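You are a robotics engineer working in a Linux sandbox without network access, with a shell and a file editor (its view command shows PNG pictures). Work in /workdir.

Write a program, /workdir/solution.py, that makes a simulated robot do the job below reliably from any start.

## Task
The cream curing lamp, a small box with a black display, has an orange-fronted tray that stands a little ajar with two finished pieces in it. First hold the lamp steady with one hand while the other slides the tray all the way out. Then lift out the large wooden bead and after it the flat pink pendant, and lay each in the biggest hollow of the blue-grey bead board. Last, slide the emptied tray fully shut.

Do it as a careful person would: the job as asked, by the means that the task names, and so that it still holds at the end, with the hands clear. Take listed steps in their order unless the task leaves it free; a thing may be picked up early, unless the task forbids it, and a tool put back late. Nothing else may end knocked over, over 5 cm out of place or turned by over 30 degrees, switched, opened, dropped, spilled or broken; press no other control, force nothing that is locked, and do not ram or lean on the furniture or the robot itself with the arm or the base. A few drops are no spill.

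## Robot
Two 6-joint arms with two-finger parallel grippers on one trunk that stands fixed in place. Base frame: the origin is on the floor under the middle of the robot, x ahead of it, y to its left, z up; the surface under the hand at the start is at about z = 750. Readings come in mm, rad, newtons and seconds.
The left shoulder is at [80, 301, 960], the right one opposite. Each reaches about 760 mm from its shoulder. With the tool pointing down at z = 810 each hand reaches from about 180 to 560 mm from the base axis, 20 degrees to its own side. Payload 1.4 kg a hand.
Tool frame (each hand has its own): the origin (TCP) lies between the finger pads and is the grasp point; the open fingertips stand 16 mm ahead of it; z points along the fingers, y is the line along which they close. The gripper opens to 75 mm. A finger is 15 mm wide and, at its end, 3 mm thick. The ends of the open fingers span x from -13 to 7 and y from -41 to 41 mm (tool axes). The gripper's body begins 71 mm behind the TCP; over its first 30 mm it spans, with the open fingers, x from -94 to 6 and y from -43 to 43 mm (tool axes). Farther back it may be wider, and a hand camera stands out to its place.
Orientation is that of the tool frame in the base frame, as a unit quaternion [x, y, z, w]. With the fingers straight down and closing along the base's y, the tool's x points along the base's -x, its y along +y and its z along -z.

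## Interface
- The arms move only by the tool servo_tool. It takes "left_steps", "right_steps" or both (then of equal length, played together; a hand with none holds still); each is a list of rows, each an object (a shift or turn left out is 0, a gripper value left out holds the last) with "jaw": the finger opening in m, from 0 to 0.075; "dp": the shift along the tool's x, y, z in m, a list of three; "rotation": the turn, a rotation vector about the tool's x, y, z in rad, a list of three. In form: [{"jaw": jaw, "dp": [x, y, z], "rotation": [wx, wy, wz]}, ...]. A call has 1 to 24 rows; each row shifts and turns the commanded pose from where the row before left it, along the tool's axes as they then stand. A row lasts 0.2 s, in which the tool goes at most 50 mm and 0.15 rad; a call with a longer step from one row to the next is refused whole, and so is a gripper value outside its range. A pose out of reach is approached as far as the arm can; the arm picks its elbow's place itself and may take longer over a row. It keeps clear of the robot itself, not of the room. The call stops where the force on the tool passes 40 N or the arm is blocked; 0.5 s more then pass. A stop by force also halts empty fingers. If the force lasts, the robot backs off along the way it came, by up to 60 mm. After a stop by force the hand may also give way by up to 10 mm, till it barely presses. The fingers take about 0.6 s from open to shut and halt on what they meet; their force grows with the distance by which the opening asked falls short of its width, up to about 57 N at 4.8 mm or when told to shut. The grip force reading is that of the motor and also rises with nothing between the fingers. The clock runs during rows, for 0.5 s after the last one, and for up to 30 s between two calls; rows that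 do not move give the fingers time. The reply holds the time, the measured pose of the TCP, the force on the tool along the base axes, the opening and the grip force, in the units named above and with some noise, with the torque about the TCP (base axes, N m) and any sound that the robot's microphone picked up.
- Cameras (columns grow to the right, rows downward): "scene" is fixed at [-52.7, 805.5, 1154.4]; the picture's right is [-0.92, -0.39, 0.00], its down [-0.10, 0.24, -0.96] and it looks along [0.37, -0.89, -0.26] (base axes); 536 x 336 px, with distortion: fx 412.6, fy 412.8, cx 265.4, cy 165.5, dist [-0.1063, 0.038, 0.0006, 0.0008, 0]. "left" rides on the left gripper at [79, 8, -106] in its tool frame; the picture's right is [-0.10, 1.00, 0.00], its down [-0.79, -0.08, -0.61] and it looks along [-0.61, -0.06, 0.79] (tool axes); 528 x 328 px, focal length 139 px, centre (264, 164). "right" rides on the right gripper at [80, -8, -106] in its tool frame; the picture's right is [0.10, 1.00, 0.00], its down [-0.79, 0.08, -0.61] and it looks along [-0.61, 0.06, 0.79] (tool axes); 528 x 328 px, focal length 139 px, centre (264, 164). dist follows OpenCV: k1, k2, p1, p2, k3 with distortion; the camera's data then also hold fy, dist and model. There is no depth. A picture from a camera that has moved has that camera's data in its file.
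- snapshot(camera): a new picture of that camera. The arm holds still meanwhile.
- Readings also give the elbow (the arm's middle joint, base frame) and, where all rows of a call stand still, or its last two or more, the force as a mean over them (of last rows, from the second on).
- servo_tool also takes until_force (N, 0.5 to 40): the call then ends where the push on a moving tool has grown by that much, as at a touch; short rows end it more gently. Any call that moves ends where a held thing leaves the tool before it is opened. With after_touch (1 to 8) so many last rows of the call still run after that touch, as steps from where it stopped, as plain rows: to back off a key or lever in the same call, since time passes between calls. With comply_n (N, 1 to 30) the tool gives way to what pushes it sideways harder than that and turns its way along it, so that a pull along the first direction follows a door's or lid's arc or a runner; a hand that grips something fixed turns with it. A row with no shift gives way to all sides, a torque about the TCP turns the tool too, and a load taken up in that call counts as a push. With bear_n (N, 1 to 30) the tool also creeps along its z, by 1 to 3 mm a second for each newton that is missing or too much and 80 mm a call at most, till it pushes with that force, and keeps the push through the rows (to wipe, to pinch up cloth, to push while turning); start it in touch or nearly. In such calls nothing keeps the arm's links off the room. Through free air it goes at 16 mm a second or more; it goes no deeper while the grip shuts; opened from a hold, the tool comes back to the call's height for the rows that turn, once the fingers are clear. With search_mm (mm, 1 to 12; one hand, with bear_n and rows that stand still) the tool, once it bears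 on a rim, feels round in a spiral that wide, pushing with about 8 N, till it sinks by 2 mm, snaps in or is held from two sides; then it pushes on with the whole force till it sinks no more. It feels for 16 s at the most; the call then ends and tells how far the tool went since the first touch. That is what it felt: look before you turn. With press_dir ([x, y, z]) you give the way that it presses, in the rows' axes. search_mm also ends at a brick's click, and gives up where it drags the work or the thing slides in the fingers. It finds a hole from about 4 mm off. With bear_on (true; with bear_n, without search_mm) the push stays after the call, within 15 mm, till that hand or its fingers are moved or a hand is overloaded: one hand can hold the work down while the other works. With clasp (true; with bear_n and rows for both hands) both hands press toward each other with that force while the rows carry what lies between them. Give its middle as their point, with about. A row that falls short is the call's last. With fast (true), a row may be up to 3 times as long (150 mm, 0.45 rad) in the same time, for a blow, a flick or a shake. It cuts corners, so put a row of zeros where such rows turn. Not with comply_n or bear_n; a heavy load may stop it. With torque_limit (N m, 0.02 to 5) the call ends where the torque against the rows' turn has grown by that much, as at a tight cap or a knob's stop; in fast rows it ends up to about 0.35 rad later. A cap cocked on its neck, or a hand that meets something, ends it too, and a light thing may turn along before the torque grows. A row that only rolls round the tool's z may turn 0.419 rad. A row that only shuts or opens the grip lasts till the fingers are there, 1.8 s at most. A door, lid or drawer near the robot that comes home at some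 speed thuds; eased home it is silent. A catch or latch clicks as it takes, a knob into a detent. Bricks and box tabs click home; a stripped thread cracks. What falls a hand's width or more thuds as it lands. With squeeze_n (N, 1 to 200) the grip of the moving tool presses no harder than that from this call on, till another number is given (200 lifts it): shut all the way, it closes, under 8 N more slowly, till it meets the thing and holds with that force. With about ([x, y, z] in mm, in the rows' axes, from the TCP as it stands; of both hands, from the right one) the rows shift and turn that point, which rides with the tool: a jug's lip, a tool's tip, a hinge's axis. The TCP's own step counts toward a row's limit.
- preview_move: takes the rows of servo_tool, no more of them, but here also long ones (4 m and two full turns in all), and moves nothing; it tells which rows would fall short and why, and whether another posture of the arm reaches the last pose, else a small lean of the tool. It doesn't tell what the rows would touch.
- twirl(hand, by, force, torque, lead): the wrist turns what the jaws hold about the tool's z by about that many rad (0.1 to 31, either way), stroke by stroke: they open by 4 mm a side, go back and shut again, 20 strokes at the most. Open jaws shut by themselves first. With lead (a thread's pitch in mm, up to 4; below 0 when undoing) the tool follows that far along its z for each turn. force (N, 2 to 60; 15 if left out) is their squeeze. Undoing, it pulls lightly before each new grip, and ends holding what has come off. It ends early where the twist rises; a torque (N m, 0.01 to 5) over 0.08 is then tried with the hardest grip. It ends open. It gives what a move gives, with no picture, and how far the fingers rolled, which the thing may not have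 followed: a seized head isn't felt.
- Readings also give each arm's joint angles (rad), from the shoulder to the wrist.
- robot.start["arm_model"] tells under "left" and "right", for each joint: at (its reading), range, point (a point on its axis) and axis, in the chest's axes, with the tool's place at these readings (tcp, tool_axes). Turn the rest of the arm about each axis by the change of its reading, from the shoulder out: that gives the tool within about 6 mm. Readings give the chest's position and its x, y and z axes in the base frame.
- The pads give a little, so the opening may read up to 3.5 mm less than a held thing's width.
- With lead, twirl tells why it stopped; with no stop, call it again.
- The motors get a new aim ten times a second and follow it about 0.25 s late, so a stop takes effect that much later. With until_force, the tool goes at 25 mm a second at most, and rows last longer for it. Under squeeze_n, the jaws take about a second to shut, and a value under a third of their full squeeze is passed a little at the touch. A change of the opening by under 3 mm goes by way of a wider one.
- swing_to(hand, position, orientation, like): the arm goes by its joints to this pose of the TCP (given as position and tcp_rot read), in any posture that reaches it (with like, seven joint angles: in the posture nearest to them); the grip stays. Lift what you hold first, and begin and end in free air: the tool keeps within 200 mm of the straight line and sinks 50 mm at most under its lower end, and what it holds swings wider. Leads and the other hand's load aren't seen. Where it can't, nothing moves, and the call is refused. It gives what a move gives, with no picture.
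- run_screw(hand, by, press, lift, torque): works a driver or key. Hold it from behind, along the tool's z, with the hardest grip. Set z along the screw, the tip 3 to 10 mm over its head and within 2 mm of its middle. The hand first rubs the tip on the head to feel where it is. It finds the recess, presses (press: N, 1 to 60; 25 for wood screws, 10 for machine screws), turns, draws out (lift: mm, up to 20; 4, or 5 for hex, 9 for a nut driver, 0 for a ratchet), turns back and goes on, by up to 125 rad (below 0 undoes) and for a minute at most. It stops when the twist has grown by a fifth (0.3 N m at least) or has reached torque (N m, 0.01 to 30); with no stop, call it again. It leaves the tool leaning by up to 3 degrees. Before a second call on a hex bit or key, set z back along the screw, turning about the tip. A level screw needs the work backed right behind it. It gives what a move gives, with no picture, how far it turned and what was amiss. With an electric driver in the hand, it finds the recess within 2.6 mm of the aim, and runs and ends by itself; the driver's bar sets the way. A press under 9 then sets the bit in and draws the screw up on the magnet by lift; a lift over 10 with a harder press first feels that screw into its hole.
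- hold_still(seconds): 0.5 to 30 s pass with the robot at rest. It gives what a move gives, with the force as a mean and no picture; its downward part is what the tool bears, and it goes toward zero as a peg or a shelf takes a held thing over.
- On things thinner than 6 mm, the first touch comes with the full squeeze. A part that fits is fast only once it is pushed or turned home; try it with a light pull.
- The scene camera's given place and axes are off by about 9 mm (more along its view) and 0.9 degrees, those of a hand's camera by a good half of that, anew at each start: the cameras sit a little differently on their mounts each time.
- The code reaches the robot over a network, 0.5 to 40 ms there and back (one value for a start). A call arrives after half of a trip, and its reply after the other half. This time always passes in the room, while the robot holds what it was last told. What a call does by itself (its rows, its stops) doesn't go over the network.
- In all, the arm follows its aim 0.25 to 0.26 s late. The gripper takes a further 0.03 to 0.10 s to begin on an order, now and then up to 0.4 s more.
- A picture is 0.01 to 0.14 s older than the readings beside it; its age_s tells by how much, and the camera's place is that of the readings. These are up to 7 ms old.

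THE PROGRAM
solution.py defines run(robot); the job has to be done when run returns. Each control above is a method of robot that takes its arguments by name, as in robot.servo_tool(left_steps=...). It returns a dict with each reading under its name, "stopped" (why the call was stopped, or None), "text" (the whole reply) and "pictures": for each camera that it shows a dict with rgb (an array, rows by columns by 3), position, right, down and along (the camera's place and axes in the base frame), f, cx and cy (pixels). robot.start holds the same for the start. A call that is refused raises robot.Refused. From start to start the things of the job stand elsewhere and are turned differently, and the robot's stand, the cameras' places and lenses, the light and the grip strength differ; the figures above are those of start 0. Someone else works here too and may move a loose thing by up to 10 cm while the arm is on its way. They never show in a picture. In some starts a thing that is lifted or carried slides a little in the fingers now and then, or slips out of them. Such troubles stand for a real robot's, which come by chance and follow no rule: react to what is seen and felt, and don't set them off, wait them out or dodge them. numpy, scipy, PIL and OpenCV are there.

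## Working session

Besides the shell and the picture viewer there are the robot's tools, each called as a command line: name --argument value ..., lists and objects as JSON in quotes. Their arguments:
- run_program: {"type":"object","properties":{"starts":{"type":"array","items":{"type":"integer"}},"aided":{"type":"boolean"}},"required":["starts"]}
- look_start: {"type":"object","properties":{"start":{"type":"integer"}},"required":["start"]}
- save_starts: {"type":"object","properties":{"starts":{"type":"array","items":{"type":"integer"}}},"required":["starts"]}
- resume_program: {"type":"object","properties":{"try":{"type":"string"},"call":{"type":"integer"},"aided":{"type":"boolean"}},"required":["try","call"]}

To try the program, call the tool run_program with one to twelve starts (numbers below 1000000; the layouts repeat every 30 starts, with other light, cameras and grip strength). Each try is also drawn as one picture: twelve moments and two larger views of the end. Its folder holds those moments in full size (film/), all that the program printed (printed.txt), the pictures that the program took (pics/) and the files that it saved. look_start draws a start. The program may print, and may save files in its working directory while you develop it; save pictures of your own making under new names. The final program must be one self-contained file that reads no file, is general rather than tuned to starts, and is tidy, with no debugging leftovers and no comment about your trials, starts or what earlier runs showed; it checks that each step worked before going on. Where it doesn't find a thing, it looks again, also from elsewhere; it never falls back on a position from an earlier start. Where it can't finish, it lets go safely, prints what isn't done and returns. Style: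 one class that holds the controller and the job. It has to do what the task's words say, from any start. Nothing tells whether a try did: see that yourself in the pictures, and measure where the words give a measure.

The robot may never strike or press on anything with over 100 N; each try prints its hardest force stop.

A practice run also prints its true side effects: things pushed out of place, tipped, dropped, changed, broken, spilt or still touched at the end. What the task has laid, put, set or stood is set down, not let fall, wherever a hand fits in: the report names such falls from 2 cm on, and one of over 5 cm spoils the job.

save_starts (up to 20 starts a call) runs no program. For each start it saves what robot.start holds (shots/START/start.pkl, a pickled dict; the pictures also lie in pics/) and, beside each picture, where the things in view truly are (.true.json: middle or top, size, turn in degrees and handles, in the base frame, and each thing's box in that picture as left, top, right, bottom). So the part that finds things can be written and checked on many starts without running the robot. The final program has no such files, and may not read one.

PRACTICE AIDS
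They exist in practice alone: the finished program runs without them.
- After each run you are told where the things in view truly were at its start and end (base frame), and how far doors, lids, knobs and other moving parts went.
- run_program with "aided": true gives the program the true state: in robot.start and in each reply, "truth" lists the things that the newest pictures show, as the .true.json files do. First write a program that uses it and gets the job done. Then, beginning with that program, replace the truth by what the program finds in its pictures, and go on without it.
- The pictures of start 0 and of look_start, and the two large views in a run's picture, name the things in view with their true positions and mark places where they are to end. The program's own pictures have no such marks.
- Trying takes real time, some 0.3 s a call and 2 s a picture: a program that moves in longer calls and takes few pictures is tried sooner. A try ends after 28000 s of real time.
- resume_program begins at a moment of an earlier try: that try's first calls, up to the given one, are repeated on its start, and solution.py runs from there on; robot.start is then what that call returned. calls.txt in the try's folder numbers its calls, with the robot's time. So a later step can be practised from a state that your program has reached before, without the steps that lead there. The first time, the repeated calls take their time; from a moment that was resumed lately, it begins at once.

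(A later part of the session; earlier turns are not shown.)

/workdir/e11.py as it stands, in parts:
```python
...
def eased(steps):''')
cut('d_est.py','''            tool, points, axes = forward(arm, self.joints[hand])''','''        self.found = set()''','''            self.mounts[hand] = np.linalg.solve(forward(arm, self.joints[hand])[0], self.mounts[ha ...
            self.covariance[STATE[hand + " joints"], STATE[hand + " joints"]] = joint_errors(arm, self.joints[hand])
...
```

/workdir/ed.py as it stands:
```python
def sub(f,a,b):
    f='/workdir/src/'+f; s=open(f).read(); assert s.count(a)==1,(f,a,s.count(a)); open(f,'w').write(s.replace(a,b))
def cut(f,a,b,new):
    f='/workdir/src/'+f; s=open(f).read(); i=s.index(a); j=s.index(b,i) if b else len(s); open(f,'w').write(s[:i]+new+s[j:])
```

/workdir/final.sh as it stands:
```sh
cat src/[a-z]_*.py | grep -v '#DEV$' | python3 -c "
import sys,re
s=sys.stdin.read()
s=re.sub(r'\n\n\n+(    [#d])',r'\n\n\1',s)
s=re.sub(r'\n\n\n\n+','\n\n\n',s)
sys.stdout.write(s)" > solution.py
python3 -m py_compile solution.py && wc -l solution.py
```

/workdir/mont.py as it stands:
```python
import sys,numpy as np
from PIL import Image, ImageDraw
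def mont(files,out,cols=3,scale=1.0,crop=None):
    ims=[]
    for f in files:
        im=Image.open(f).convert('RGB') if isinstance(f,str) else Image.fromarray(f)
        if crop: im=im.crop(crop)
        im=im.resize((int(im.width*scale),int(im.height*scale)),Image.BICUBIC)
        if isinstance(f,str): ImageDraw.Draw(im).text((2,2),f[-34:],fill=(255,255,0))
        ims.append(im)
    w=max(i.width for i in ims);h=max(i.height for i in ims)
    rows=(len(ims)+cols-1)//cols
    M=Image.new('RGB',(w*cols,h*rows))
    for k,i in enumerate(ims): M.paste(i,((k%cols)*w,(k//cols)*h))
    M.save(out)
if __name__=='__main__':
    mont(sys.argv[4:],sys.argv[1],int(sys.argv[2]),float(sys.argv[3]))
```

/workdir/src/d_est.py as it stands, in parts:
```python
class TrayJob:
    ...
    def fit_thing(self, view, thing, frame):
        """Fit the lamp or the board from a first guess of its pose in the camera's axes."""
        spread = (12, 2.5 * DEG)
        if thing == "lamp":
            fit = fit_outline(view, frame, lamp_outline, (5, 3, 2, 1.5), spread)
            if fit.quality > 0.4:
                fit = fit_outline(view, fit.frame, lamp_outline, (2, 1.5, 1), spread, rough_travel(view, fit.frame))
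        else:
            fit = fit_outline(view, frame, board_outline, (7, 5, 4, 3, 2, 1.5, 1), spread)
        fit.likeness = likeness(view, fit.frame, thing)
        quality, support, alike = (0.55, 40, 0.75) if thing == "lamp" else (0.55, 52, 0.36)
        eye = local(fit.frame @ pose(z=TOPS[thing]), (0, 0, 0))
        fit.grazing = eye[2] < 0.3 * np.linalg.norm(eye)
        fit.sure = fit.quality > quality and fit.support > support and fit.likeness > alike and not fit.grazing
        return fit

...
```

```bash
cd /workdir; cat > e_tmp.py <<'EOF'
from ed import *
sub('d_est.py','''        quality, support, alike = (0.55, 40, 0.75) if thing == "lamp" else (0.55, 52, 0.36)
''','''        # A blurred picture has poor edges, which a close likeness makes up for.
        demands = [(0.55, 40, 0.75), (0.45, 35, 0.88)] if thing == "lamp" else [(0.55, 52, 0.36)]
''')
sub('d_est.py','''        fit.sure = fit.quality > quality and fit.support > support and fit.likeness > alike and not fit.grazing
''','''        fit.sure = np.greater((fit.quality, fit.support, fit.likeness), demands).all(1).any() and not fit.grazing
''')
EOF
python3 e_tmp.py; sh final.sh; grep -n "DEV\|truth\|self.say\|note2" solution.py; cp solution.py final_v2.py; cp -r src src_bak10
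```

```text
1657 solution.py
```

run_program --starts '[350,351,352,353,354,355,356,357,358,359]'

```text
start 350: the program ran to its end; ended at 438 s after 223 calls; force stops 0; side effects: none; picture: runs/065_start350/film.png
truly, at the start (base frame, mm): uv resin lamp middle [330.0, -59.0, 790.0], turned 159.0 degrees; uv lamp tray middle [345.0, -20.0, 768.0], slid to 20.0 (shut 0.0, open 95.0); large wooden bead middle [366.0, -27.0, 771.0], turned 159.0 degrees; near bead board big well top [307.0, -316.0, 754.0], turned -34.0 degrees; resin pendant middle [329.0, -19.0, 766.0], turned 159.0 degrees; uv lamp start key middle [303.0, -17.0, 829.0], slid to -0.0 (shut 0.0, open 2.0); uv resin lamp plug middle [301.0, -185.0, 771.0], turned -125.0 degrees; uv resin lamp cord middle [313.0, -179.0, 774.0]; white triangle scoop middle [180.0, -336.0, 770.0], turned 172.0 degrees; near bead board middle [282.0, -353.0, 757.0], turned -34.0 degrees; clear elastic spool middle [353.0, -423.0, 770.0], turned -34.0 degrees; metal bangle middle [555.0, -117.0, 753.0], turned -135.0 degrees; resin pendant middle [613.0, -41.0, 752.0], turned -105.0 degrees; cleaner start key middle [660.0, -224.0, 801.0], slid to -0.0 (shut 0.0, open 2.0); resin pendant middle [645.0, -24.0, 752.0], turned -130.0 degrees
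truly, at the end (base frame, mm): uv resin lamp middle [330.0, -59.0, 790.0], turned 159.0 degrees; uv lamp tray middle [338.0, -38.0, 768.0], slid to -0.0 (shut 0.0, open 95.0); large wooden bead middle [315.0, -324.0, 761.0], turned 65.0 degrees; near bead board big well top [307.0, -316.0, 754.0], turned -34.0 degrees; resin pendant middle [276.0, -296.0, 756.0], turned 79.0 degrees; near bead board middle [282.0, -353.0, 757.0], turned -34.0 degrees; clear elastic spool middle [353.0, -423.0, 770.0], turned -34.0 degrees; white triangle scoop middle [180.0, -336.0, 770.0], turned 172.0 degrees; pouch drawstring middle [211.0, -540.0, 753.0]; hair claw jaw middle [142.0, -532.0, 767.0], turned to -0.0 degrees (shut 0.0, open 38.0); orange segment hair claw middle [144.0, -530.0, 757.0], turned -135.0 degrees; cotton drawstring pouch middle [143.0, -543.0, 752.0], its own corners [[133.0, -467.0, 756.0], [65.0, -538.0, 756.0], [144.0, -616.0, 750.0], [211.0, -557.0, 752.0]], 100% lying open; uv resin lamp plug middle [301.0, -185.0, 771.0], turned -125.0 degrees; uv resin lamp cord middle [313.0, -179.0, 774.0]; pouch drawstring middle [124.0, -614.0, 752.0]; long steel tweezers middle [530.0, -531.0, 780.0], turned 2.0 degrees
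truly, parts that move: uv lamp tray slides from 0 (shut) to 95 (open) mm: 20 at the start, -0 to 95 on the way, -0 at the end; uv lamp start key slides from 0 (shut) to 2 (open) mm: -0 at the start, -0 to -0 on the way, -0 at the end; cleaner start key slides from 0 (shut) to 2 (open) mm: -0 at the start, -0 to -0 on the way, -0 at the end; tweezer arm turns from 0 (shut) to 8 (open) degrees: -0 at the start, -0 to -0 on the way, -0 at the end; cleaner lid turns from 0 (shut) to 102 (open) degrees: -0 at the start, -0 to -0 on the way, -0 at the end; hair claw jaw turns from 0 (shut) to 38 (open) degrees: -0 at the start, -0 to -0 on the way, -0 at the end; dial turns from 0 (shut) to 355 (open) degrees: 0 at the start, 0 to 0 on the way, 0 at the end
Trouble: the bead is no longer where it was.
The job is done.

start 351: the program ran to its end; ended at 283 s after 140 calls; force stops 0; side effects: none; picture: runs/065_start351/film.png
truly, at the start (base frame, mm): uv resin lamp middle [392.0, -23.0, 790.0], turned -11.0 degrees; uv lamp tray middle [384.0, -64.0, 768.0], slid to 20.0 (shut 0.0, open 95.0); large wooden bead middle [362.0, -60.0, 771.0], turned -10.0 degrees; near bead board big well top [638.0, -171.0, 754.0], turned -90.0 degrees; resin pendant middle [399.0, -61.0, 766.0], turned -10.0 degrees; uv lamp start key middle [426.0, -60.0, 829.0], slid to -0.0 (shut 0.0, open 2.0); clear elastic spool middle [576.0, -269.0, 770.0], turned -90.0 degrees; resin pendant middle [573.0, 339.0, 752.0], turned -85.0 degrees; resin pendant middle [563.0, 304.0, 752.0], turned -60.0 degrees; white triangle scoop middle [550.0, -77.0, 770.0], turned 116.0 degrees; near bead board middle [593.0, -171.0, 757.0], turned -90.0 degrees; hair claw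 jaw middle [576.0, -376.0, 767.0], turned to -0.0 degrees (shut 0.0, open 38.0); dial middle [560.0, 620.0, 798.0], turned to 0.0 degrees (shut 0.0, open 355.0); orange segment hair claw middle [577.0, -373.0, 757.0], turned -90.0 degrees; cotton drawstring pouch middle [585.0, -383.0, 752.0], its own corners [[524.0, -336.0, 756.0], [526.0, -434.0, 756.0], [637.0, -434.0, 750.0], [642.0, -345.0, 752.0]], 100% lying open; uv resin lamp plug middle [436.0, 68.0, 771.0], turned -92.0 degrees
truly, at the end (base frame, mm): uv resin lamp middle [392.0, -23.0, 790.0], turned -11.0 degrees; uv lamp tray middle [388.0, -44.0, 768.0], slid to 0.0 (shut 0.0, open 95.0); large wooden bead middle [634.0, -152.0, 761.0], turned 29.0 degrees; near bead board big well top [638.0, -171.0, 754.0], turned -90.0 degrees; resin pendant middle [643.0, -187.0, 756.0], turned -37.0 degrees; lid middle [555.0, -525.0, 815.0], turned -90.0 degrees; jar of blue pony beads middle [555.0, -525.0, 784.0], turned -90.0 degrees; lid middle [555.0, -600.0, 815.0], turned -90.0 degrees; hair claw jaw middle [576.0, -376.0, 767.0], turned to -0.0 degrees (shut 0.0, open 38.0); orange segment hair claw middle [577.0, -373.0, 757.0], turned -90.0 degrees; cotton drawstring pouch middle [585.0, -383.0, 752.0], its own corners [[524.0, -336.0, 756.0], [526.0, -434.0, 756.0], [637.0, -434.0, 750.0], [642.0, -345.0, 752.0]], 100% lying open; jar of lilac round beads middle [555.0, -600.0, 784.0], turned -90.0 degrees; resin pendant middle [573.0, 339.0, 752.0], turned -85.0 degrees; clear elastic spool middle [576.0, -269.0, 770.0], turned -90.0 degrees; resin pendant middle [563.0, 304.0, 752.0], turned -60.0 degrees; dial middle [560.0, 620.0, 798.0], turned to 0.0 degrees (shut 0.0, open 355.0)
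truly, parts that move: uv lamp tray slides from 0 (shut) to 95 (open) mm: 20 at the start, -0 to 95 on the way, 0 at the end; uv lamp start key slides from 0 (shut) to 2 (open) mm: -0 at the start, -0 to -0 on the way, -0 at the end; hair claw jaw turns from 0 (shut) to 38 (open) degrees: -0 at the start, -0 to -0 on the way, -0 at the end; dial turns from 0 (shut) to 355 (open) degrees: 0 at the start, 0 to 0 on the way, 0 at the end
The job is done.

start 352: the program ran to its end; ended at 435 s after 213 calls; force stops 0; side effects: uv lamp plug tipped; uv lamp plug was pushed out of place; picture: runs/065_start352/film.png
truly, at the start (base frame, mm): uv resin lamp middle [277.0, -31.0, 790.0], turned 123.0 degrees; uv lamp tray middle [312.0, -8.0, 768.0], slid to 20.0 (shut 0.0, open 95.0); large wooden bead middle [324.0, -26.0, 771.0], turned 123.0 degrees; near bead board big well top [544.0, -188.0, 754.0], turned -95.0 degrees; resin pendant middle [300.0, 2.0, 766.0], turned 123.0 degrees; uv lamp start key middle [280.0, 19.0, 829.0], slid to -0.0 (shut 0.0, open 2.0); uv resin lamp plug middle [256.0, -159.0, 771.0], turned -89.0 degrees; uv resin lamp cord middle [270.0, -139.0, 772.0]; white triangle scoop middle [466.0, -86.0, 770.0], turned 111.0 degrees; near bead board middle [499.0, -184.0, 757.0], turned -95.0 degrees; clear elastic spool middle [472.0, -280.0, 770.0], turned -96.0 degrees; metal bangle middle [475.0, 210.0, 753.0], turned -90.0 degrees; hair claw jaw middle [476.0, -376.0, 767.0], turned to -0.0 degrees (shut 0.0, open 38.0); orange segment hair claw middle [477.0, -373.0, 757.0], turned -90.0 degrees; cotton drawstring pouch middle [485.0, -383.0, 752.0], its own corners [[424.0, -336.0, 756.0], [426.0,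 -434.0, 756.0], [537.0, -434.0, 750.0], [542.0, -345.0, 752.0]], 100% lying open; pouch drawstring middle [531.0, -333.0, 753.0]
truly, at the end (base frame, mm): uv resin lamp middle [265.0, -40.0, 790.0], turned 125.0 degrees; uv lamp tray middle [299.0, -16.0, 768.0], slid to 18.7 (shut 0.0, open 95.0); large wooden bead middle [539.0, -220.0, 761.0], turned -81.0 degrees; near bead board big well top [544.0, -188.0, 754.0], turned -95.0 degrees; resin pendant middle [536.0, -171.0, 756.0], turned 74.0 degrees; lid middle [455.0, -525.0, 815.0], turned -90.0 degrees; jar of blue pony beads middle [455.0, -525.0, 784.0], turned -90.0 degrees; resin pendant middle [473.0, 339.0, 752.0], turned -85.0 degrees; lid middle [455.0, -600.0, 815.0], turned -90.0 degrees; resin pendant middle [463.0, 304.0, 752.0], turned -60.0 degrees; hair claw jaw middle [476.0, -376.0, 767.0], turned to -0.0 degrees (shut 0.0, open 38.0); orange segment hair claw middle [477.0, -373.0, 757.0], turned -90.0 degrees; cotton drawstring pouch middle [485.0, -383.0, 752.0], its own corners [[424.0, -336.0, 756.0], [426.0, -434.0, 756.0], [537.0, -434.0, 750.0], [542.0, -345.0, 752.0]], 100% lying open; jar of lilac round beads middle [455.0, -600.0, 784.0], turned -90.0 degrees; clear elastic spool middle [472.0, -280.0, 770.0], turned -96.0 degrees; uv resin lamp plug middle [214.0, -151.0, 773.0], turned -160.0 degrees
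truly, parts that move: uv lamp tray slides from 0 (shut) to 95 (open) mm: 20 at the start, 16.8 to 95 on the way, 18.7 at the end; uv lamp start key slides from 0 (shut) to 2 (open) mm: -0 at the start, -0 to -0 on the way, -0 at the end; hair claw jaw turns from 0 (shut) to 38 (open) degrees: -0 at the start, -0 to -0 on the way, -0 at the end; dial turns from 0 (shut) to 355 (open) degrees: 0 at the start, 0 to 0 on the way, 0 at the end; tweezer arm turns from 0 (shut) to 8 (open) degrees: -0 at the start, -0 to -0 on the way, -0 at the end; cleaner start key slides from 0 (shut) to 2 (open) mm: -0 at the start, -0 to -0 on the way, -0 at the end; cleaner lid turns from 0 (shut) to 102 (open) degrees: -0 at the start, -0 to -0 on the way, -0 at the end
Not done: shut the tray; see that the bead still lies in the big hollow; see that the pendant still lies in the big hollow.

start 353: the program ran to its end; ended at 442 s after 231 calls; force stops 0; side effects: uv lamp plug tipped; picture: runs/065_start353/film.png
truly, at the start (base frame, mm): uv resin lamp middle [273.0, -35.0, 790.0], turned 118.0 degrees; uv lamp tray middle [310.0, -15.0, 768.0], slid to 20.0 (shut 0.0, open 95.0); large wooden bead middle [320.0, -35.0, 771.0], turned 118.0 degrees; near bead board big well top [218.0, -365.0, 754.0], turned -35.0 degrees; resin pendant middle [298.0, -5.0, 766.0], turned 118.0 degrees; uv lamp start key middle [280.0, 14.0, 829.0], slid to -0.0 (shut 0.0, open 2.0); clear elastic spool middle [263.0, -472.0, 770.0], turned -35.0 degrees; uv resin lamp plug middle [194.0, -149.0, 771.0], turned -134.0 degrees; uv resin lamp cord middle [214.0, -148.0, 770.0]; near bead board middle [192.0, -402.0, 757.0], turned -35.0 degrees; metal bangle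 middle [520.0, -152.0, 753.0], turned -135.0 degrees; cleaner start key middle [624.0, -260.0, 801.0], slid to -0.0 (shut 0.0, open 2.0); long steel tweezers middle [495.0, -566.0, 780.0], turned 2.0 degrees; pouch drawstring middle [176.0, -576.0, 753.0]; tweezer arm middle [494.0, -577.0, 780.0], turned to -0.0 degrees (shut 0.0, open 8.0); pine bead tray middle [484.0, -574.0, 763.0], turned -135.0 degrees
truly, at the end (base frame, mm): uv resin lamp middle [273.0, -35.0, 790.0], turned 118.0 degrees; uv lamp tray middle [292.0, -24.0, 768.0], slid to -0.0 (shut 0.0, open 95.0); large wooden bead middle [238.0, -377.0, 761.0], turned 137.0 degrees; near bead board big well top [218.0, -365.0, 754.0], turned -35.0 degrees; resin pendant middle [207.0, -352.0, 756.0], turned 53.0 degrees; clear elastic spool middle [263.0, -473.0, 770.0], turned -35.0 degrees; near bead board middle [193.0, -402.0, 757.0], turned -35.0 degrees; pouch drawstring middle [176.0, -576.0, 753.0]; hair claw jaw middle [107.0, -567.0, 767.0], turned to -0.0 degrees (shut 0.0, open 38.0); orange segment hair claw middle [109.0, -566.0, 757.0], turned -135.0 degrees; cotton drawstring pouch middle [108.0, -579.0, 752.0], its own corners [[98.0, -502.0, 756.0], [30.0, -573.0, 756.0], [108.0, -652.0, 750.0], [175.0, -592.0, 752.0]], 100% lying open; long steel tweezers middle [495.0, -566.0, 780.0], turned 2.0 degrees; tweezer arm middle [494.0, -577.0, 780.0], turned to -0.0 degrees (shut 0.0, open 8.0); uv resin lamp cord middle [212.0, -149.0, 763.0]; pine bead tray middle [484.0, -574.0, 763.0], turned -135.0 degrees; pouch drawstring middle [89.0, -649.0, 752.0]
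truly, parts that move: uv lamp tray slides from 0 (shut) to 95 (open) mm: 20 at the start, -0 to 95 on the way, -0 at the end; uv lamp start key slides from 0 (shut) to 2 (open) mm: -0 at the start, -0 to -0 on the way, -0 at the end; cleaner start key slides from 0 (shut) to 2 (open) mm: -0 at the start, -0 to -0 on the way, -0 at the end; tweezer arm turns from 0 (shut) to 8 (open) degrees: -0 at the start, -0 to -0 on the way, -0 at the end; hair claw jaw turns from 0 (shut) to 38 (open) degrees: -0 at the start, -0 to -0 on the way, -0 at the end; cleaner lid turns from 0 (shut) to 102 (open) degrees: -0 at the start, -0 to -0 on the way, -0 at the end; dial turns from 0 (shut) to 355 (open) degrees: 0 at the start, 0 to 0 on the way, 0 at the end
Trouble: the right hand was stopped: stopped in row 3 (right hand): the held thing left the tool; the commanded pose is now the measured one.
Trouble: the pendant slipped out of the fingers.
Trouble: the right hand was stopped: stopped in row 5 (right hand): the held thing left the tool; the commanded pose is now the measured one.
Trouble: the pendant slipped out of the fingers.
The job is done.

start 354: the program ran to its end; ended at 270 s after 139 calls; force stops 0; side effects: none; picture: runs/065_start354/film.png
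truly, at the start (base frame, mm): uv resin lamp middle [312.0, 141.0, 790.0], turned -179.0 degrees; uv lamp tray middle [311.0, 183.0, 768.0], slid to 19.8 (shut 0.0, open 95.0); large wooden bead middle [333.0, 183.0, 771.0], turned -180.0 degrees; near bead board big well top [372.0, -129.0, 754.0], turned 106.0 degrees; resin pendant middle [296.0, 177.0, 766.0], turned -179.0 degrees; uv lamp start key middle [271.0, 170.0, 829.0], slid to -0.0 (shut 0.0, open 2.0); clear elastic spool middle [406.0, -18.0, 770.0], turned 105.0 degrees; uv resin lamp cord middle [393.0, 71.0, 762.0]; uv resin lamp plug middle [413.0, 91.0, 779.0], turned -98.0 degrees; near bead board middle [415.0, -117.0, 757.0], turned 106.0 degrees; resin pendant middle [463.0, 354.0, 752.0], turned -60.0 degrees; metal bangle middle [475.0, 260.0, 753.0], turned -90.0 degrees; resin pendant middle [473.0, 389.0, 752.0], turned -85.0 degrees; white triangle scoop middle [482.0, -196.0, 770.0], turned -48.0 degrees; cleaner start key middle [625.0, 258.0, 801.0], slid to -0.0 (shut 0.0, open 2.0); hair claw jaw middle [476.0, -326.0, 767.0], turned to -0.0 degrees (shut 0.0, open 38.0)
truly, at the end (base frame, mm): uv resin lamp middle [312.0, 141.0, 790.0], turned -179.0 degrees; uv lamp tray middle [312.0, 163.0, 768.0], slid to -0.0 (shut 0.0, open 95.0); large wooden bead middle [364.0, -101.0, 761.0], turned 114.0 degrees; near bead board big well top [372.0, -129.0, 754.0], turned 106.0 degrees; resin pendant middle [380.0, -138.0, 756.0], turned -121.0 degrees; lid middle [455.0, -475.0, 815.0], turned -90.0 degrees; uv lamp start key middle [271.0, 170.0, 829.0], slid to -0.0 (shut 0.0, open 2.0); lid middle [455.0, -550.0, 815.0], turned -90.0 degrees; jar of blue pony beads middle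 [455.0, -475.0, 784.0], turned -90.0 degrees; resin pendant middle [463.0, 354.0, 752.0], turned -60.0 degrees; resin pendant middle [473.0, 389.0, 752.0], turned -85.0 degrees; jar of lilac round beads middle [455.0, -550.0, 784.0], turned -90.0 degrees; hair claw jaw middle [476.0, -326.0, 767.0], turned to -0.0 degrees (shut 0.0, open 38.0); orange segment hair claw middle [477.0, -323.0, 757.0], turned -90.0 degrees; cotton drawstring pouch middle [485.0, -333.0, 752.0], its own corners [[424.0, -286.0, 756.0], [426.0, -384.0, 756.0], [537.0, -384.0, 750.0], [542.0, -295.0, 752.0]], 100% lying open; metal bangle middle [475.0, 260.0, 753.0], turned -90.0 degrees
truly, parts that move: uv lamp tray slides from 0 (shut) to 95 (open) mm: 19.8 at the start, -0 to 95 on the way, -0 at the end; uv lamp start key slides from 0 (shut) to 2 (open) mm: -0 at the start, -0 to -0 on the way, -0 at the end; cleaner start key slides from 0 (shut) to 2 (open) mm: -0 at the start, -0 to -0 on the way, -0 at the end; hair claw jaw turns from 0 (shut) to 38 (open) degrees: -0 at the start, -0 to -0 on the way, -0 at the end; dial turns from 0 (shut) to 355 (open) degrees: 0 at the start, 0 to 0 on the way, 0 at the end
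The job is done.

start 355: the program ran to its end; ended at 376 s after 189 calls; force stops 0; side effects: none; picture: runs/065_start355/film.png
truly, at the start (base frame, mm): uv resin lamp middle [520.0, 123.0, 790.0], turned -118.0 degrees; uv lamp tray middle [483.0, 143.0, 768.0], slid to 20.0 (shut 0.0, open 95.0); large wooden bead middle [494.0, 162.0, 771.0], turned -118.0 degrees; near bead board big well top [596.0, -200.0, 754.0], turned -139.0 degrees; resin pendant middle [481.0, 127.0, 766.0], turned -118.0 degrees; uv lamp start key middle [475.0, 102.0, 829.0], slid to -0.0 (shut 0.0, open 2.0); clear elastic spool middle [481.0, -217.0, 770.0], turned -139.0 degrees; hair claw jaw middle [425.0, -320.0, 767.0], turned to -0.0 degrees (shut 0.0, open 38.0); uv resin lamp plug middle [607.0, 53.0, 771.0], turned -133.0 degrees; orange segment hair claw middle [427.0, -318.0, 757.0], turned -135.0 degrees; lid middle [304.0, -410.0, 815.0], turned -135.0 degrees; cotton drawstring pouch middle [426.0, -331.0, 752.0], its own corners [[416.0, -254.0, 756.0], [348.0, -325.0, 756.0], [427.0, -404.0, 750.0], [494.0, -344.0, 752.0]], 100% lying open; near bead board middle [566.0, -166.0, 757.0], turned -139.0 degrees; jar of blue pony beads middle [304.0, -410.0, 784.0], turned -135.0 degrees; white triangle scoop middle [609.0, -72.0, 770.0], turned 67.0 degrees; lid middle [251.0, -463.0, 815.0], turned -135.0 degrees
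truly, at the end (base frame, mm): uv resin lamp middle [520.0, 123.0, 790.0], turned -118.0 degrees; uv lamp tray middle [501.0, 134.0, 768.0], slid to -0.0 (shut 0.0, open 95.0); large wooden bead middle [574.0, -218.0, 761.0], turned 105.0 degrees; near bead board big well top [596.0, -200.0, 754.0], turned -139.0 degrees; resin pendant middle [596.0, -192.0, 756.0], turned -178.0 degrees; lid middle [251.0, -463.0, 815.0], turned -135.0 degrees; lid middle [304.0, -410.0, 815.0], turned -135.0 degrees; jar of lilac round beads middle [251.0, -463.0, 784.0], turned -135.0 degrees; jar of blue pony beads middle [304.0, -410.0, 784.0], turned -135.0 degrees; teaspoon middle [318.0, -481.0, 757.0], turned -131.0 degrees; hair claw jaw middle [425.0, -320.0, 767.0], turned to -0.0 degrees (shut 0.0, open 38.0); cotton drawstring pouch middle [426.0, -331.0, 752.0], its own corners [[416.0, -254.0, 756.0], [348.0, -325.0, 756.0], [427.0, -404.0, 750.0], [494.0, -344.0, 752.0]], 100% lying open; orange segment hair claw middle [427.0, -318.0, 757.0], turned -135.0 degrees; kitchen scale middle [184.0, -629.0, 759.0], turned -135.0 degrees; kitchen scale tare button middle [84.0, -607.0, 769.0], slid to -0.0 (shut 0.0, open 2.0); ash pearl box middle [478.0, -565.0, 769.0], turned -134.0 degrees
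truly, parts that move: uv lamp tray slides from 0 (shut) to 95 (open) mm: 20 at the start, -0 to 95 on the way, -0 at the end; uv lamp start key slides from 0 (shut) to 2 (open) mm: -0 at the start, -0 to -0 on the way, -0 at the end; hair claw jaw turns from 0 (shut) to 38 (open) degrees: -0 at the start, -0 to -0 on the way, -0 at the end; press ram slides from -1 (shut) to 19 (open) mm: 0 at the start, 0 to 0 on the way, 0 at the end; cleaner start key slides from 0 (shut) to 2 (open) mm: -0 at the start, -0 to -0 on the way, -0 at the end; tweezer arm turns from 0 (shut) to 8 (open) degrees: -0 at the start, -0 to -0 on the way, -0 at the end; kitchen scale tare button slides from 0 (shut) to 2 (open) mm: -0 at the start, -0 to -0 on the way, -0 at the end
The job is done.

start 356: the program ran to its end; ended at 293 s after 149 calls; force stops 0; side effects: none; picture: runs/065_start356/film.png
truly, at the start (base frame, mm): uv resin lamp middle [323.0, 236.0, 790.0], turned -3.0 degrees; uv lamp tray middle [321.0, 194.0, 768.0], slid to 20.0 (shut 0.0, open 95.0); large wooden bead middle [299.0, 195.0, 771.0], turned -3.0 degrees; near bead board big well top [459.0, -48.0, 754.0], turned 7.0 degrees; resin pendant middle [336.0, 198.0, 766.0], turned -3.0 degrees; uv lamp start key middle [361.0, 204.0, 829.0], slid to -0.0 (shut 0.0, open 2.0); uv resin lamp cord middle [324.0, 324.0, 768.0]; uv resin lamp plug middle [440.0, 320.0, 771.0], turned -90.0 degrees; white triangle scoop middle [376.0, -146.0, 770.0], turned -147.0 degrees; resin pendant middle [513.0, 354.0, 752.0], turned -60.0 degrees; near bead board middle [464.0, -92.0, 757.0], turned 7.0 degrees; metal bangle middle [525.0, 260.0, 753.0], turned -90.0 degrees; resin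 pendant middle [523.0, 389.0, 752.0], turned -85.0 degrees; clear elastic spool middle [564.0, -98.0, 770.0], turned 7.0 degrees; cleaner start key middle [675.0, 258.0, 801.0], slid to -0.0 (shut 0.0, open 2.0); hair claw jaw middle [526.0, -326.0, 767.0], turned to -0.0 degrees (shut 0.0, open 38.0)
truly, at the end (base frame, mm): uv resin lamp middle [323.0, 236.0, 790.0], turned -3.0 degrees; uv lamp tray middle [322.0, 214.0, 768.0], slid to -0.0 (shut 0.0, open 95.0); large wooden bead middle [427.0, -54.0, 761.0], turned 28.0 degrees; near bead board big well top [459.0, -48.0, 754.0], turned 7.0 degrees; resin pendant middle [467.0, -51.0, 756.0], turned -38.0 degrees; uv lamp start key middle [361.0, 204.0, 829.0], slid to -0.0 (shut 0.0, open 2.0); uv resin lamp plug middle [440.0, 320.0, 771.0], turned -90.0 degrees; lid middle [505.0, -475.0, 815.0], turned -90.0 degrees; lid middle [505.0, -550.0, 815.0], turned -90.0 degrees; jar of blue pony beads middle [505.0, -475.0, 784.0], turned -90.0 degrees; resin pendant middle [513.0, 354.0, 752.0], turned -60.0 degrees; resin pendant middle [523.0, 389.0, 752.0], turned -85.0 degrees; jar of lilac round beads middle [505.0, -550.0, 784.0], turned -90.0 degrees; white triangle scoop middle [376.0, -146.0, 770.0], turned -147.0 degrees; hair claw jaw middle [526.0, -326.0, 767.0], turned to -0.0 degrees (shut 0.0, open 38.0); metal bangle middle [525.0, 260.0, 753.0], turned -90.0 degrees
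truly, parts that move: uv lamp tray slides from 0 (shut) to 95 (open) mm: 20 at the start, -0 to 95 on the way, -0 at the end; uv lamp start key slides from 0 (shut) to 2 (open) mm: -0 at the start, -0 to -0 on the way, -0 at the end; cleaner start key slides from 0 (shut) to 2 (open) mm: -0 at the start, -0 to -0 on the way, -0 at the end; hair claw jaw turns from 0 (shut) to 38 (open) degrees: -0 at the start, -0 to -0 on the way, -0 at the end; dial turns from 0 (shut) to 355 (open) degrees: 0 at the start, 0 to 0 on the way, 0 at the end; cleaner lid turns from 0 (shut) to 102 (open) degrees: -0 at the start, -0 to -0 on the way, -0 at the end
The job is done.

start 357: the program ran to its end; ended at 540 s after 303 calls; force stops 0; side effects: none; picture: runs/065_start357/film.png
truly, at the start (base frame, mm): uv resin lamp middle [322.0, -11.0, 790.0], turned 153.0 degrees; uv lamp tray middle [341.0, 27.0, 768.0], slid to 20.0 (shut 0.0, open 95.0); large wooden bead middle [361.0, 17.0, 771.0], turned 153.0 degrees; near bead board big well top [274.0, -395.0, 754.0], turned -180.0 degrees; resin pendant middle [325.0, 29.0, 766.0], turned 153.0 degrees; uv lamp start key middle [300.0, 34.0, 829.0], slid to -0.0 (shut 0.0, open 2.0); uv resin lamp plug middle [281.0, -137.0, 771.0], turned -134.0 degrees; uv resin lamp cord middle [303.0, -133.0, 770.0]; clear elastic spool middle [175.0, -332.0, 770.0], turned 180.0 degrees; white triangle scoop middle [368.0, -307.0, 770.0], turned 26.0 degrees; near bead board middle [274.0, -350.0, 757.0], turned -180.0 degrees; metal bangle middle [555.0, -117.0, 753.0], turned -135.0 degrees; resin pendant middle [613.0, -41.0, 752.0], turned -105.0 degrees; resin pendant middle [645.0, -24.0, 752.0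], turned -130.0 degrees
truly, at the end (base frame, mm): uv resin lamp middle [322.0, -10.0, 790.0], turned 153.0 degrees; uv lamp tray middle [332.0, 9.0, 768.0], slid to -0.0 (shut 0.0, open 95.0); large wooden bead middle [304.0, -393.0, 761.0], turned 61.0 degrees; near bead board big well top [274.0, -395.0, 754.0], turned -180.0 degrees; resin pendant middle [265.0, -392.0, 756.0], turned 77.0 degrees; near bead board middle [274.0, -350.0, 757.0], turned -180.0 degrees; clear elastic spool middle [175.0, -332.0, 770.0], turned 180.0 degrees; pouch drawstring middle [211.0, -540.0, 753.0]; white triangle scoop middle [368.0, -307.0, 770.0], turned 26.0 degrees; hair claw jaw middle [142.0, -532.0, 767.0], turned to -0.0 degrees (shut 0.0, open 38.0); orange segment hair claw middle [144.0, -530.0, 757.0], turned -135.0 degrees; cotton drawstring pouch middle [143.0, -543.0, 752.0], its own corners [[133.0, -467.0, 756.0], [65.0, -538.0, 756.0], [144.0, -616.0, 750.0], [211.0, -557.0, 752.0]], 100% lying open; pouch drawstring middle [124.0, -614.0, 752.0]; uv resin lamp plug middle [281.0, -137.0, 771.0], turned -134.0 degrees; long steel tweezers middle [530.0, -531.0, 780.0], turned 2.0 degrees; uv resin lamp cord middle [303.0, -133.0, 770.0]
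truly, parts that move: uv lamp tray slides from 0 (shut) to 95 (open) mm: 20 at the start, -0 to 95 on the way, -0 at the end; uv lamp start key slides from 0 (shut) to 2 (open) mm: -0 at the start, -0 to -0 on the way, -0 at the end; hair claw jaw turns from 0 (shut) to 38 (open) degrees: -0 at the start, -0 to -0 on the way, -0 at the end; tweezer arm turns from 0 (shut) to 8 (open) degrees: -0 at the start, -0 to -0 on the way, -0 at the end; cleaner start key slides from 0 (shut) to 2 (open) mm: -0 at the start, -0 to -0 on the way, -0 at the end; cleaner lid turns from 0 (shut) to 102 (open) degrees: -0 at the start, -0 to -0 on the way, -0 at the end; dial turns from 0 (shut) to 355 (open) degrees: 0 at the start, 0 to 0 on the way, 0 at the end
Trouble: the right hand was stopped: stopped in row 8 (right hand): the held thing left the tool; the commanded pose is now the measured one.
Trouble: the bead slipped out of the fingers.
Trouble: the pendant is no longer where it was.
Trouble: the fingers missed the pendant.
Trouble: the right hand was stopped: stopped in row 7 (right hand): the held thing left the tool; the commanded pose is now the measured one.
Trouble: the pendant slipped out of the fingers.
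Trouble: the fingers missed the pendant.
Trouble: the fingers missed the pendant.
The job is done.

start 358: the program ran to its end; ended at 323 s after 159 calls; force stops 0; side effects: none; picture: runs/065_start358/film.png
truly, at the start (base frame, mm): uv resin lamp middle [551.0, 69.0, 790.0], turned -111.0 degrees; uv lamp tray middle [512.0, 84.0, 768.0], slid to 20.0 (shut 0.0, open 95.0); large wooden bead middle [520.0, 104.0, 771.0], turned -111.0 degrees; near bead board big well top [464.0, -188.0, 754.0], turned -49.0 degrees; resin pendant middle [511.0, 68.0, 766.0], turned -111.0 degrees; white triangle scoop middle [337.0, -174.0, 770.0], turned 157.0 degrees; near bead board middle [431.0, -217.0, 757.0], turned -49.0 degrees; uv lamp start key middle [509.0, 42.0, 829.0], slid to -0.0 (shut 0.0, open 2.0); clear elastic spool middle [482.0, -303.0, 770.0], turned -49.0 degrees; hair claw jaw middle [354.0, -390.0, 767.0], turned to -0.0 degrees (shut 0.0, open 38.0); orange segment hair claw middle [356.0, -389.0, 757.0], turned -135.0 degrees; cotton drawstring pouch middle [355.0, -402.0, 752.0], its own corners [[345.0, -325.0, 756.0], [277.0, -396.0, 756.0], [356.0, -475.0, 750.0], [423.0, -415.0, 752.0]], 100% lying open; lid middle [233.0, -481.0, 815.0], turned -135.0 degrees; pouch drawstring middle [336.0, -472.0, 752.0]; jar of blue pony beads middle [233.0, -481.0, 784.0], turned -135.0 degrees; uv resin lamp cord middle [676.0, 125.0, 772.0]
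truly, at the end (base frame, mm): uv resin lamp middle [551.0, 69.0, 790.0], turned -111.0 degrees; uv lamp tray middle [530.0, 76.0, 768.0], slid to -0.0 (shut 0.0, open 95.0); large wooden bead middle [441.0, -165.0, 761.0], turned -137.0 degrees; near bead board big well top [464.0, -188.0, 754.0], turned -49.0 degrees; resin pendant middle [479.0, -202.0, 756.0], turned -94.0 degrees; lid middle [233.0, -481.0, 815.0], turned -135.0 degrees; jar of blue pony beads middle [233.0, -481.0, 784.0], turned -135.0 degrees; lid middle [180.0, -534.0, 815.0], turned -135.0 degrees; hair claw jaw middle [354.0, -390.0, 767.0], turned to -0.0 degrees (shut 0.0, open 38.0); cotton drawstring pouch middle [355.0, -402.0, 752.0], its own corners [[345.0, -325.0, 756.0], [277.0, -396.0, 756.0], [356.0, -475.0, 750.0], [423.0, -415.0, 752.0]], 100% lying open; orange segment hair claw middle [356.0, -389.0, 757.0], turned -135.0 degrees; pouch drawstring middle [336.0, -472.0, 752.0]; jar of lilac round beads middle [180.0, -534.0, 784.0], turned -135.0 degrees; teaspoon middle [247.0, -552.0, 757.0], turned -131.0 degrees; clear elastic spool middle [482.0, -303.0, 770.0], turned -49.0 degrees; white triangle scoop middle [337.0, -174.0, 770.0], turned 157.0 degrees
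truly, parts that move: uv lamp tray slides from 0 (shut) to 95 (open) mm: 20 at the start, -0 to 95 on the way, -0 at the end; uv lamp start key slides from 0 (shut) to 2 (open) mm: -0 at the start, -0 to -0 on the way, -0 at the end; hair claw jaw turns from 0 (shut) to 38 (open) degrees: -0 at the start, -0 to -0 on the way, -0 at the end; tweezer arm turns from 0 (shut) to 8 (open) degrees: -0 at the start, -0 to -0 on the way, -0 at the end; cleaner start key slides from 0 (shut) to 2 (open) mm: -0 at the start, -0 to -0 on the way, -0 at the end; cleaner lid turns from 0 (shut) to 102 (open) degrees: -0 at the start, -0 to -0 on the way, -0 at the end
The job is done.

start 359: the program ran to its end; ended at 267 s after 139 calls; force stops 0; side effects: none; picture: runs/065_start359/film.png
truly, at the start (base frame, mm): uv resin lamp middle [345.0, 155.0, 790.0], turned 10.0 degrees; uv lamp tray middle [353.0, 114.0, 768.0], slid to 20.0 (shut 0.0, open 95.0); large wooden bead middle [331.0, 110.0, 771.0], turned 11.0 degrees; near bead board big well top [497.0, -103.0, 754.0], turned -164.0 degrees; resin pendant middle [367.0, 122.0, 766.0], turned 11.0 degrees; uv lamp start key middle [390.0, 133.0, 829.0], slid to -0.0 (shut 0.0, open 2.0); uv resin lamp plug middle [337.0, 266.0, 771.0], turned -100.0 degrees; clear elastic spool middle [386.0, -69.0, 770.0], turned -164.0 degrees; uv resin lamp cord middle [317.0, 261.0, 766.0]; near bead board middle [485.0, -60.0, 757.0], turned -164.0 degrees; metal bangle middle [525.0, 310.0, 753.0], turned -90.0 degrees; white triangle scoop middle [564.0, 7.0, 770.0], turned 42.0 degrees; resin pendant middle [513.0, 405.0, 752.0], turned -60.0 degrees; hair claw jaw middle [526.0, -276.0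, 767.0], turned to -0.0 degrees (shut 0.0, open 38.0); orange segment hair claw middle [527.0, -273.0, 757.0], turned -90.0 degrees; cotton drawstring pouch middle [535.0, -283.0, 752.0], its own corners [[474.0, -236.0, 756.0], [476.0, -334.0, 756.0], [587.0, -334.0, 750.0], [592.0, -245.0, 752.0]], 100% lying open
truly, at the end (base frame, mm): uv resin lamp middle [345.0, 155.0, 790.0], turned 10.0 degrees; uv lamp tray middle [349.0, 133.0, 768.0], slid to -0.0 (shut 0.0, open 95.0); large wooden bead middle [473.0, -123.0, 761.0], turned 12.0 degrees; near bead board big well top [503.0, -114.0, 754.0], turned -163.0 degrees; resin pendant middle [514.0, -105.0, 756.0], turned -56.0 degrees; uv resin lamp plug middle [337.0, 266.0, 771.0], turned -100.0 degrees; uv resin lamp cord middle [317.0, 260.0, 766.0]; lid middle [505.0, -425.0, 815.0], turned -90.0 degrees; lid middle [505.0, -500.0, 815.0], turned -90.0 degrees; jar of blue pony beads middle [505.0, -425.0, 784.0], turned -90.0 degrees; jar of lilac round beads middle [505.0, -500.0, 784.0], turned -90.0 degrees; resin pendant middle [513.0, 405.0, 752.0], turned -60.0 degrees; uv lamp start key middle [390.0, 133.0, 829.0], slid to -0.0 (shut 0.0, open 2.0); resin pendant middle [523.0, 439.0, 752.0], turned -85.0 degrees; hair claw jaw middle [526.0, -276.0, 767.0], turned to -0.0 degrees (shut 0.0, open 38.0); metal bangle middle [525.0, 310.0, 753.0], turned -90.0 degrees
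truly, parts that move: uv lamp tray slides from 0 (shut) to 95 (open) mm: 20 at the start, -0 to 95 on the way, -0 at the end; uv lamp start key slides from 0 (shut) to 2 (open) mm: -0 at the start, -0 to -0 on the way, -0 at the end; hair claw jaw turns from 0 (shut) to 38 (open) degrees: -0 at the start, -0 to -0 on the way, -0 at the end; cleaner start key slides from 0 (shut) to 2 (open) mm: -0 at the start, -0 to -0 on the way, -0 at the end; dial turns from 0 (shut) to 355 (open) degrees: 0 at the start, 0 to 0 on the way, 0 at the end
The job is done.
```

View /workdir/runs/065_start353/film.png

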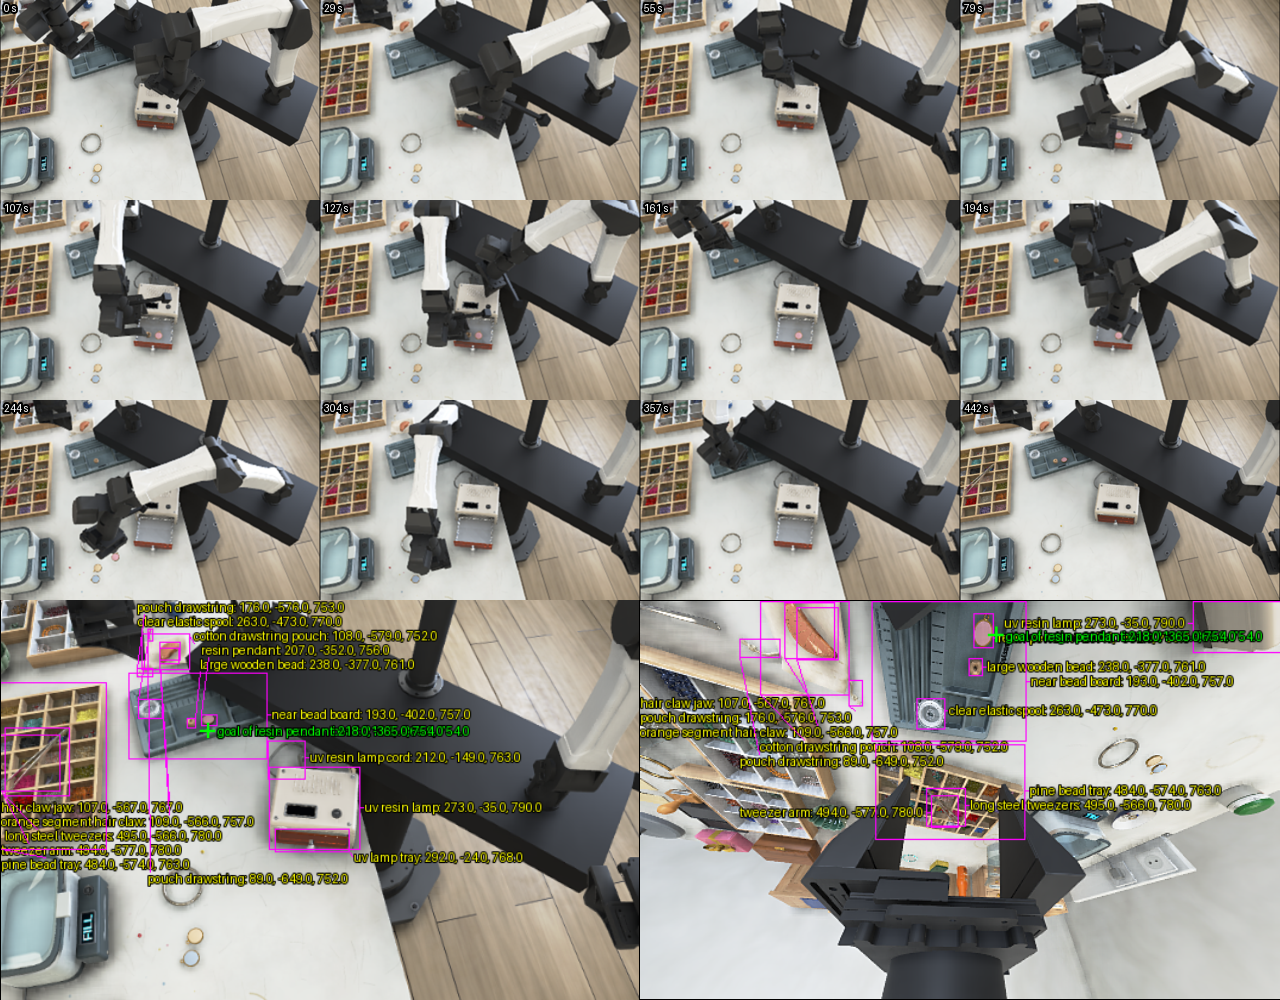

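```bash
cd /workdir; P=runs/065_start353/pics; ls $P/*.png | xargs -n1 basename | tr '\n' ' '; python3 mont.py /tmp/m.png 5 0.72 $(ls $P/*.png | head -40)
```

```text
000_left.png 000_right.png 000_scene.png 006_right.png 010_right.png 017_left.png 019_left.png 026_right.png 032_left.png 035_left.png 052_left.png 056_left.png 062_right.png 066_left.png 071_right.png 073_right.png 088_right.png 090_right.png 101_right.png 105_left.png 109_left.png 111_left.png 114_right.png 118_left.png 121_left.png 140_left.png 151_left.png 157_right.png 160_right.png 177_right.png 180_right.png 183_right.png 195_right.png 197_right.png 199_right.png 209_right.png 211_right.png 212_right.png 214_right.png 226_right.png 228_right.png 230_right.png 241_right.png 244_right.png 251_left.png 263_left.png 267_right.png 269_right.png 
```

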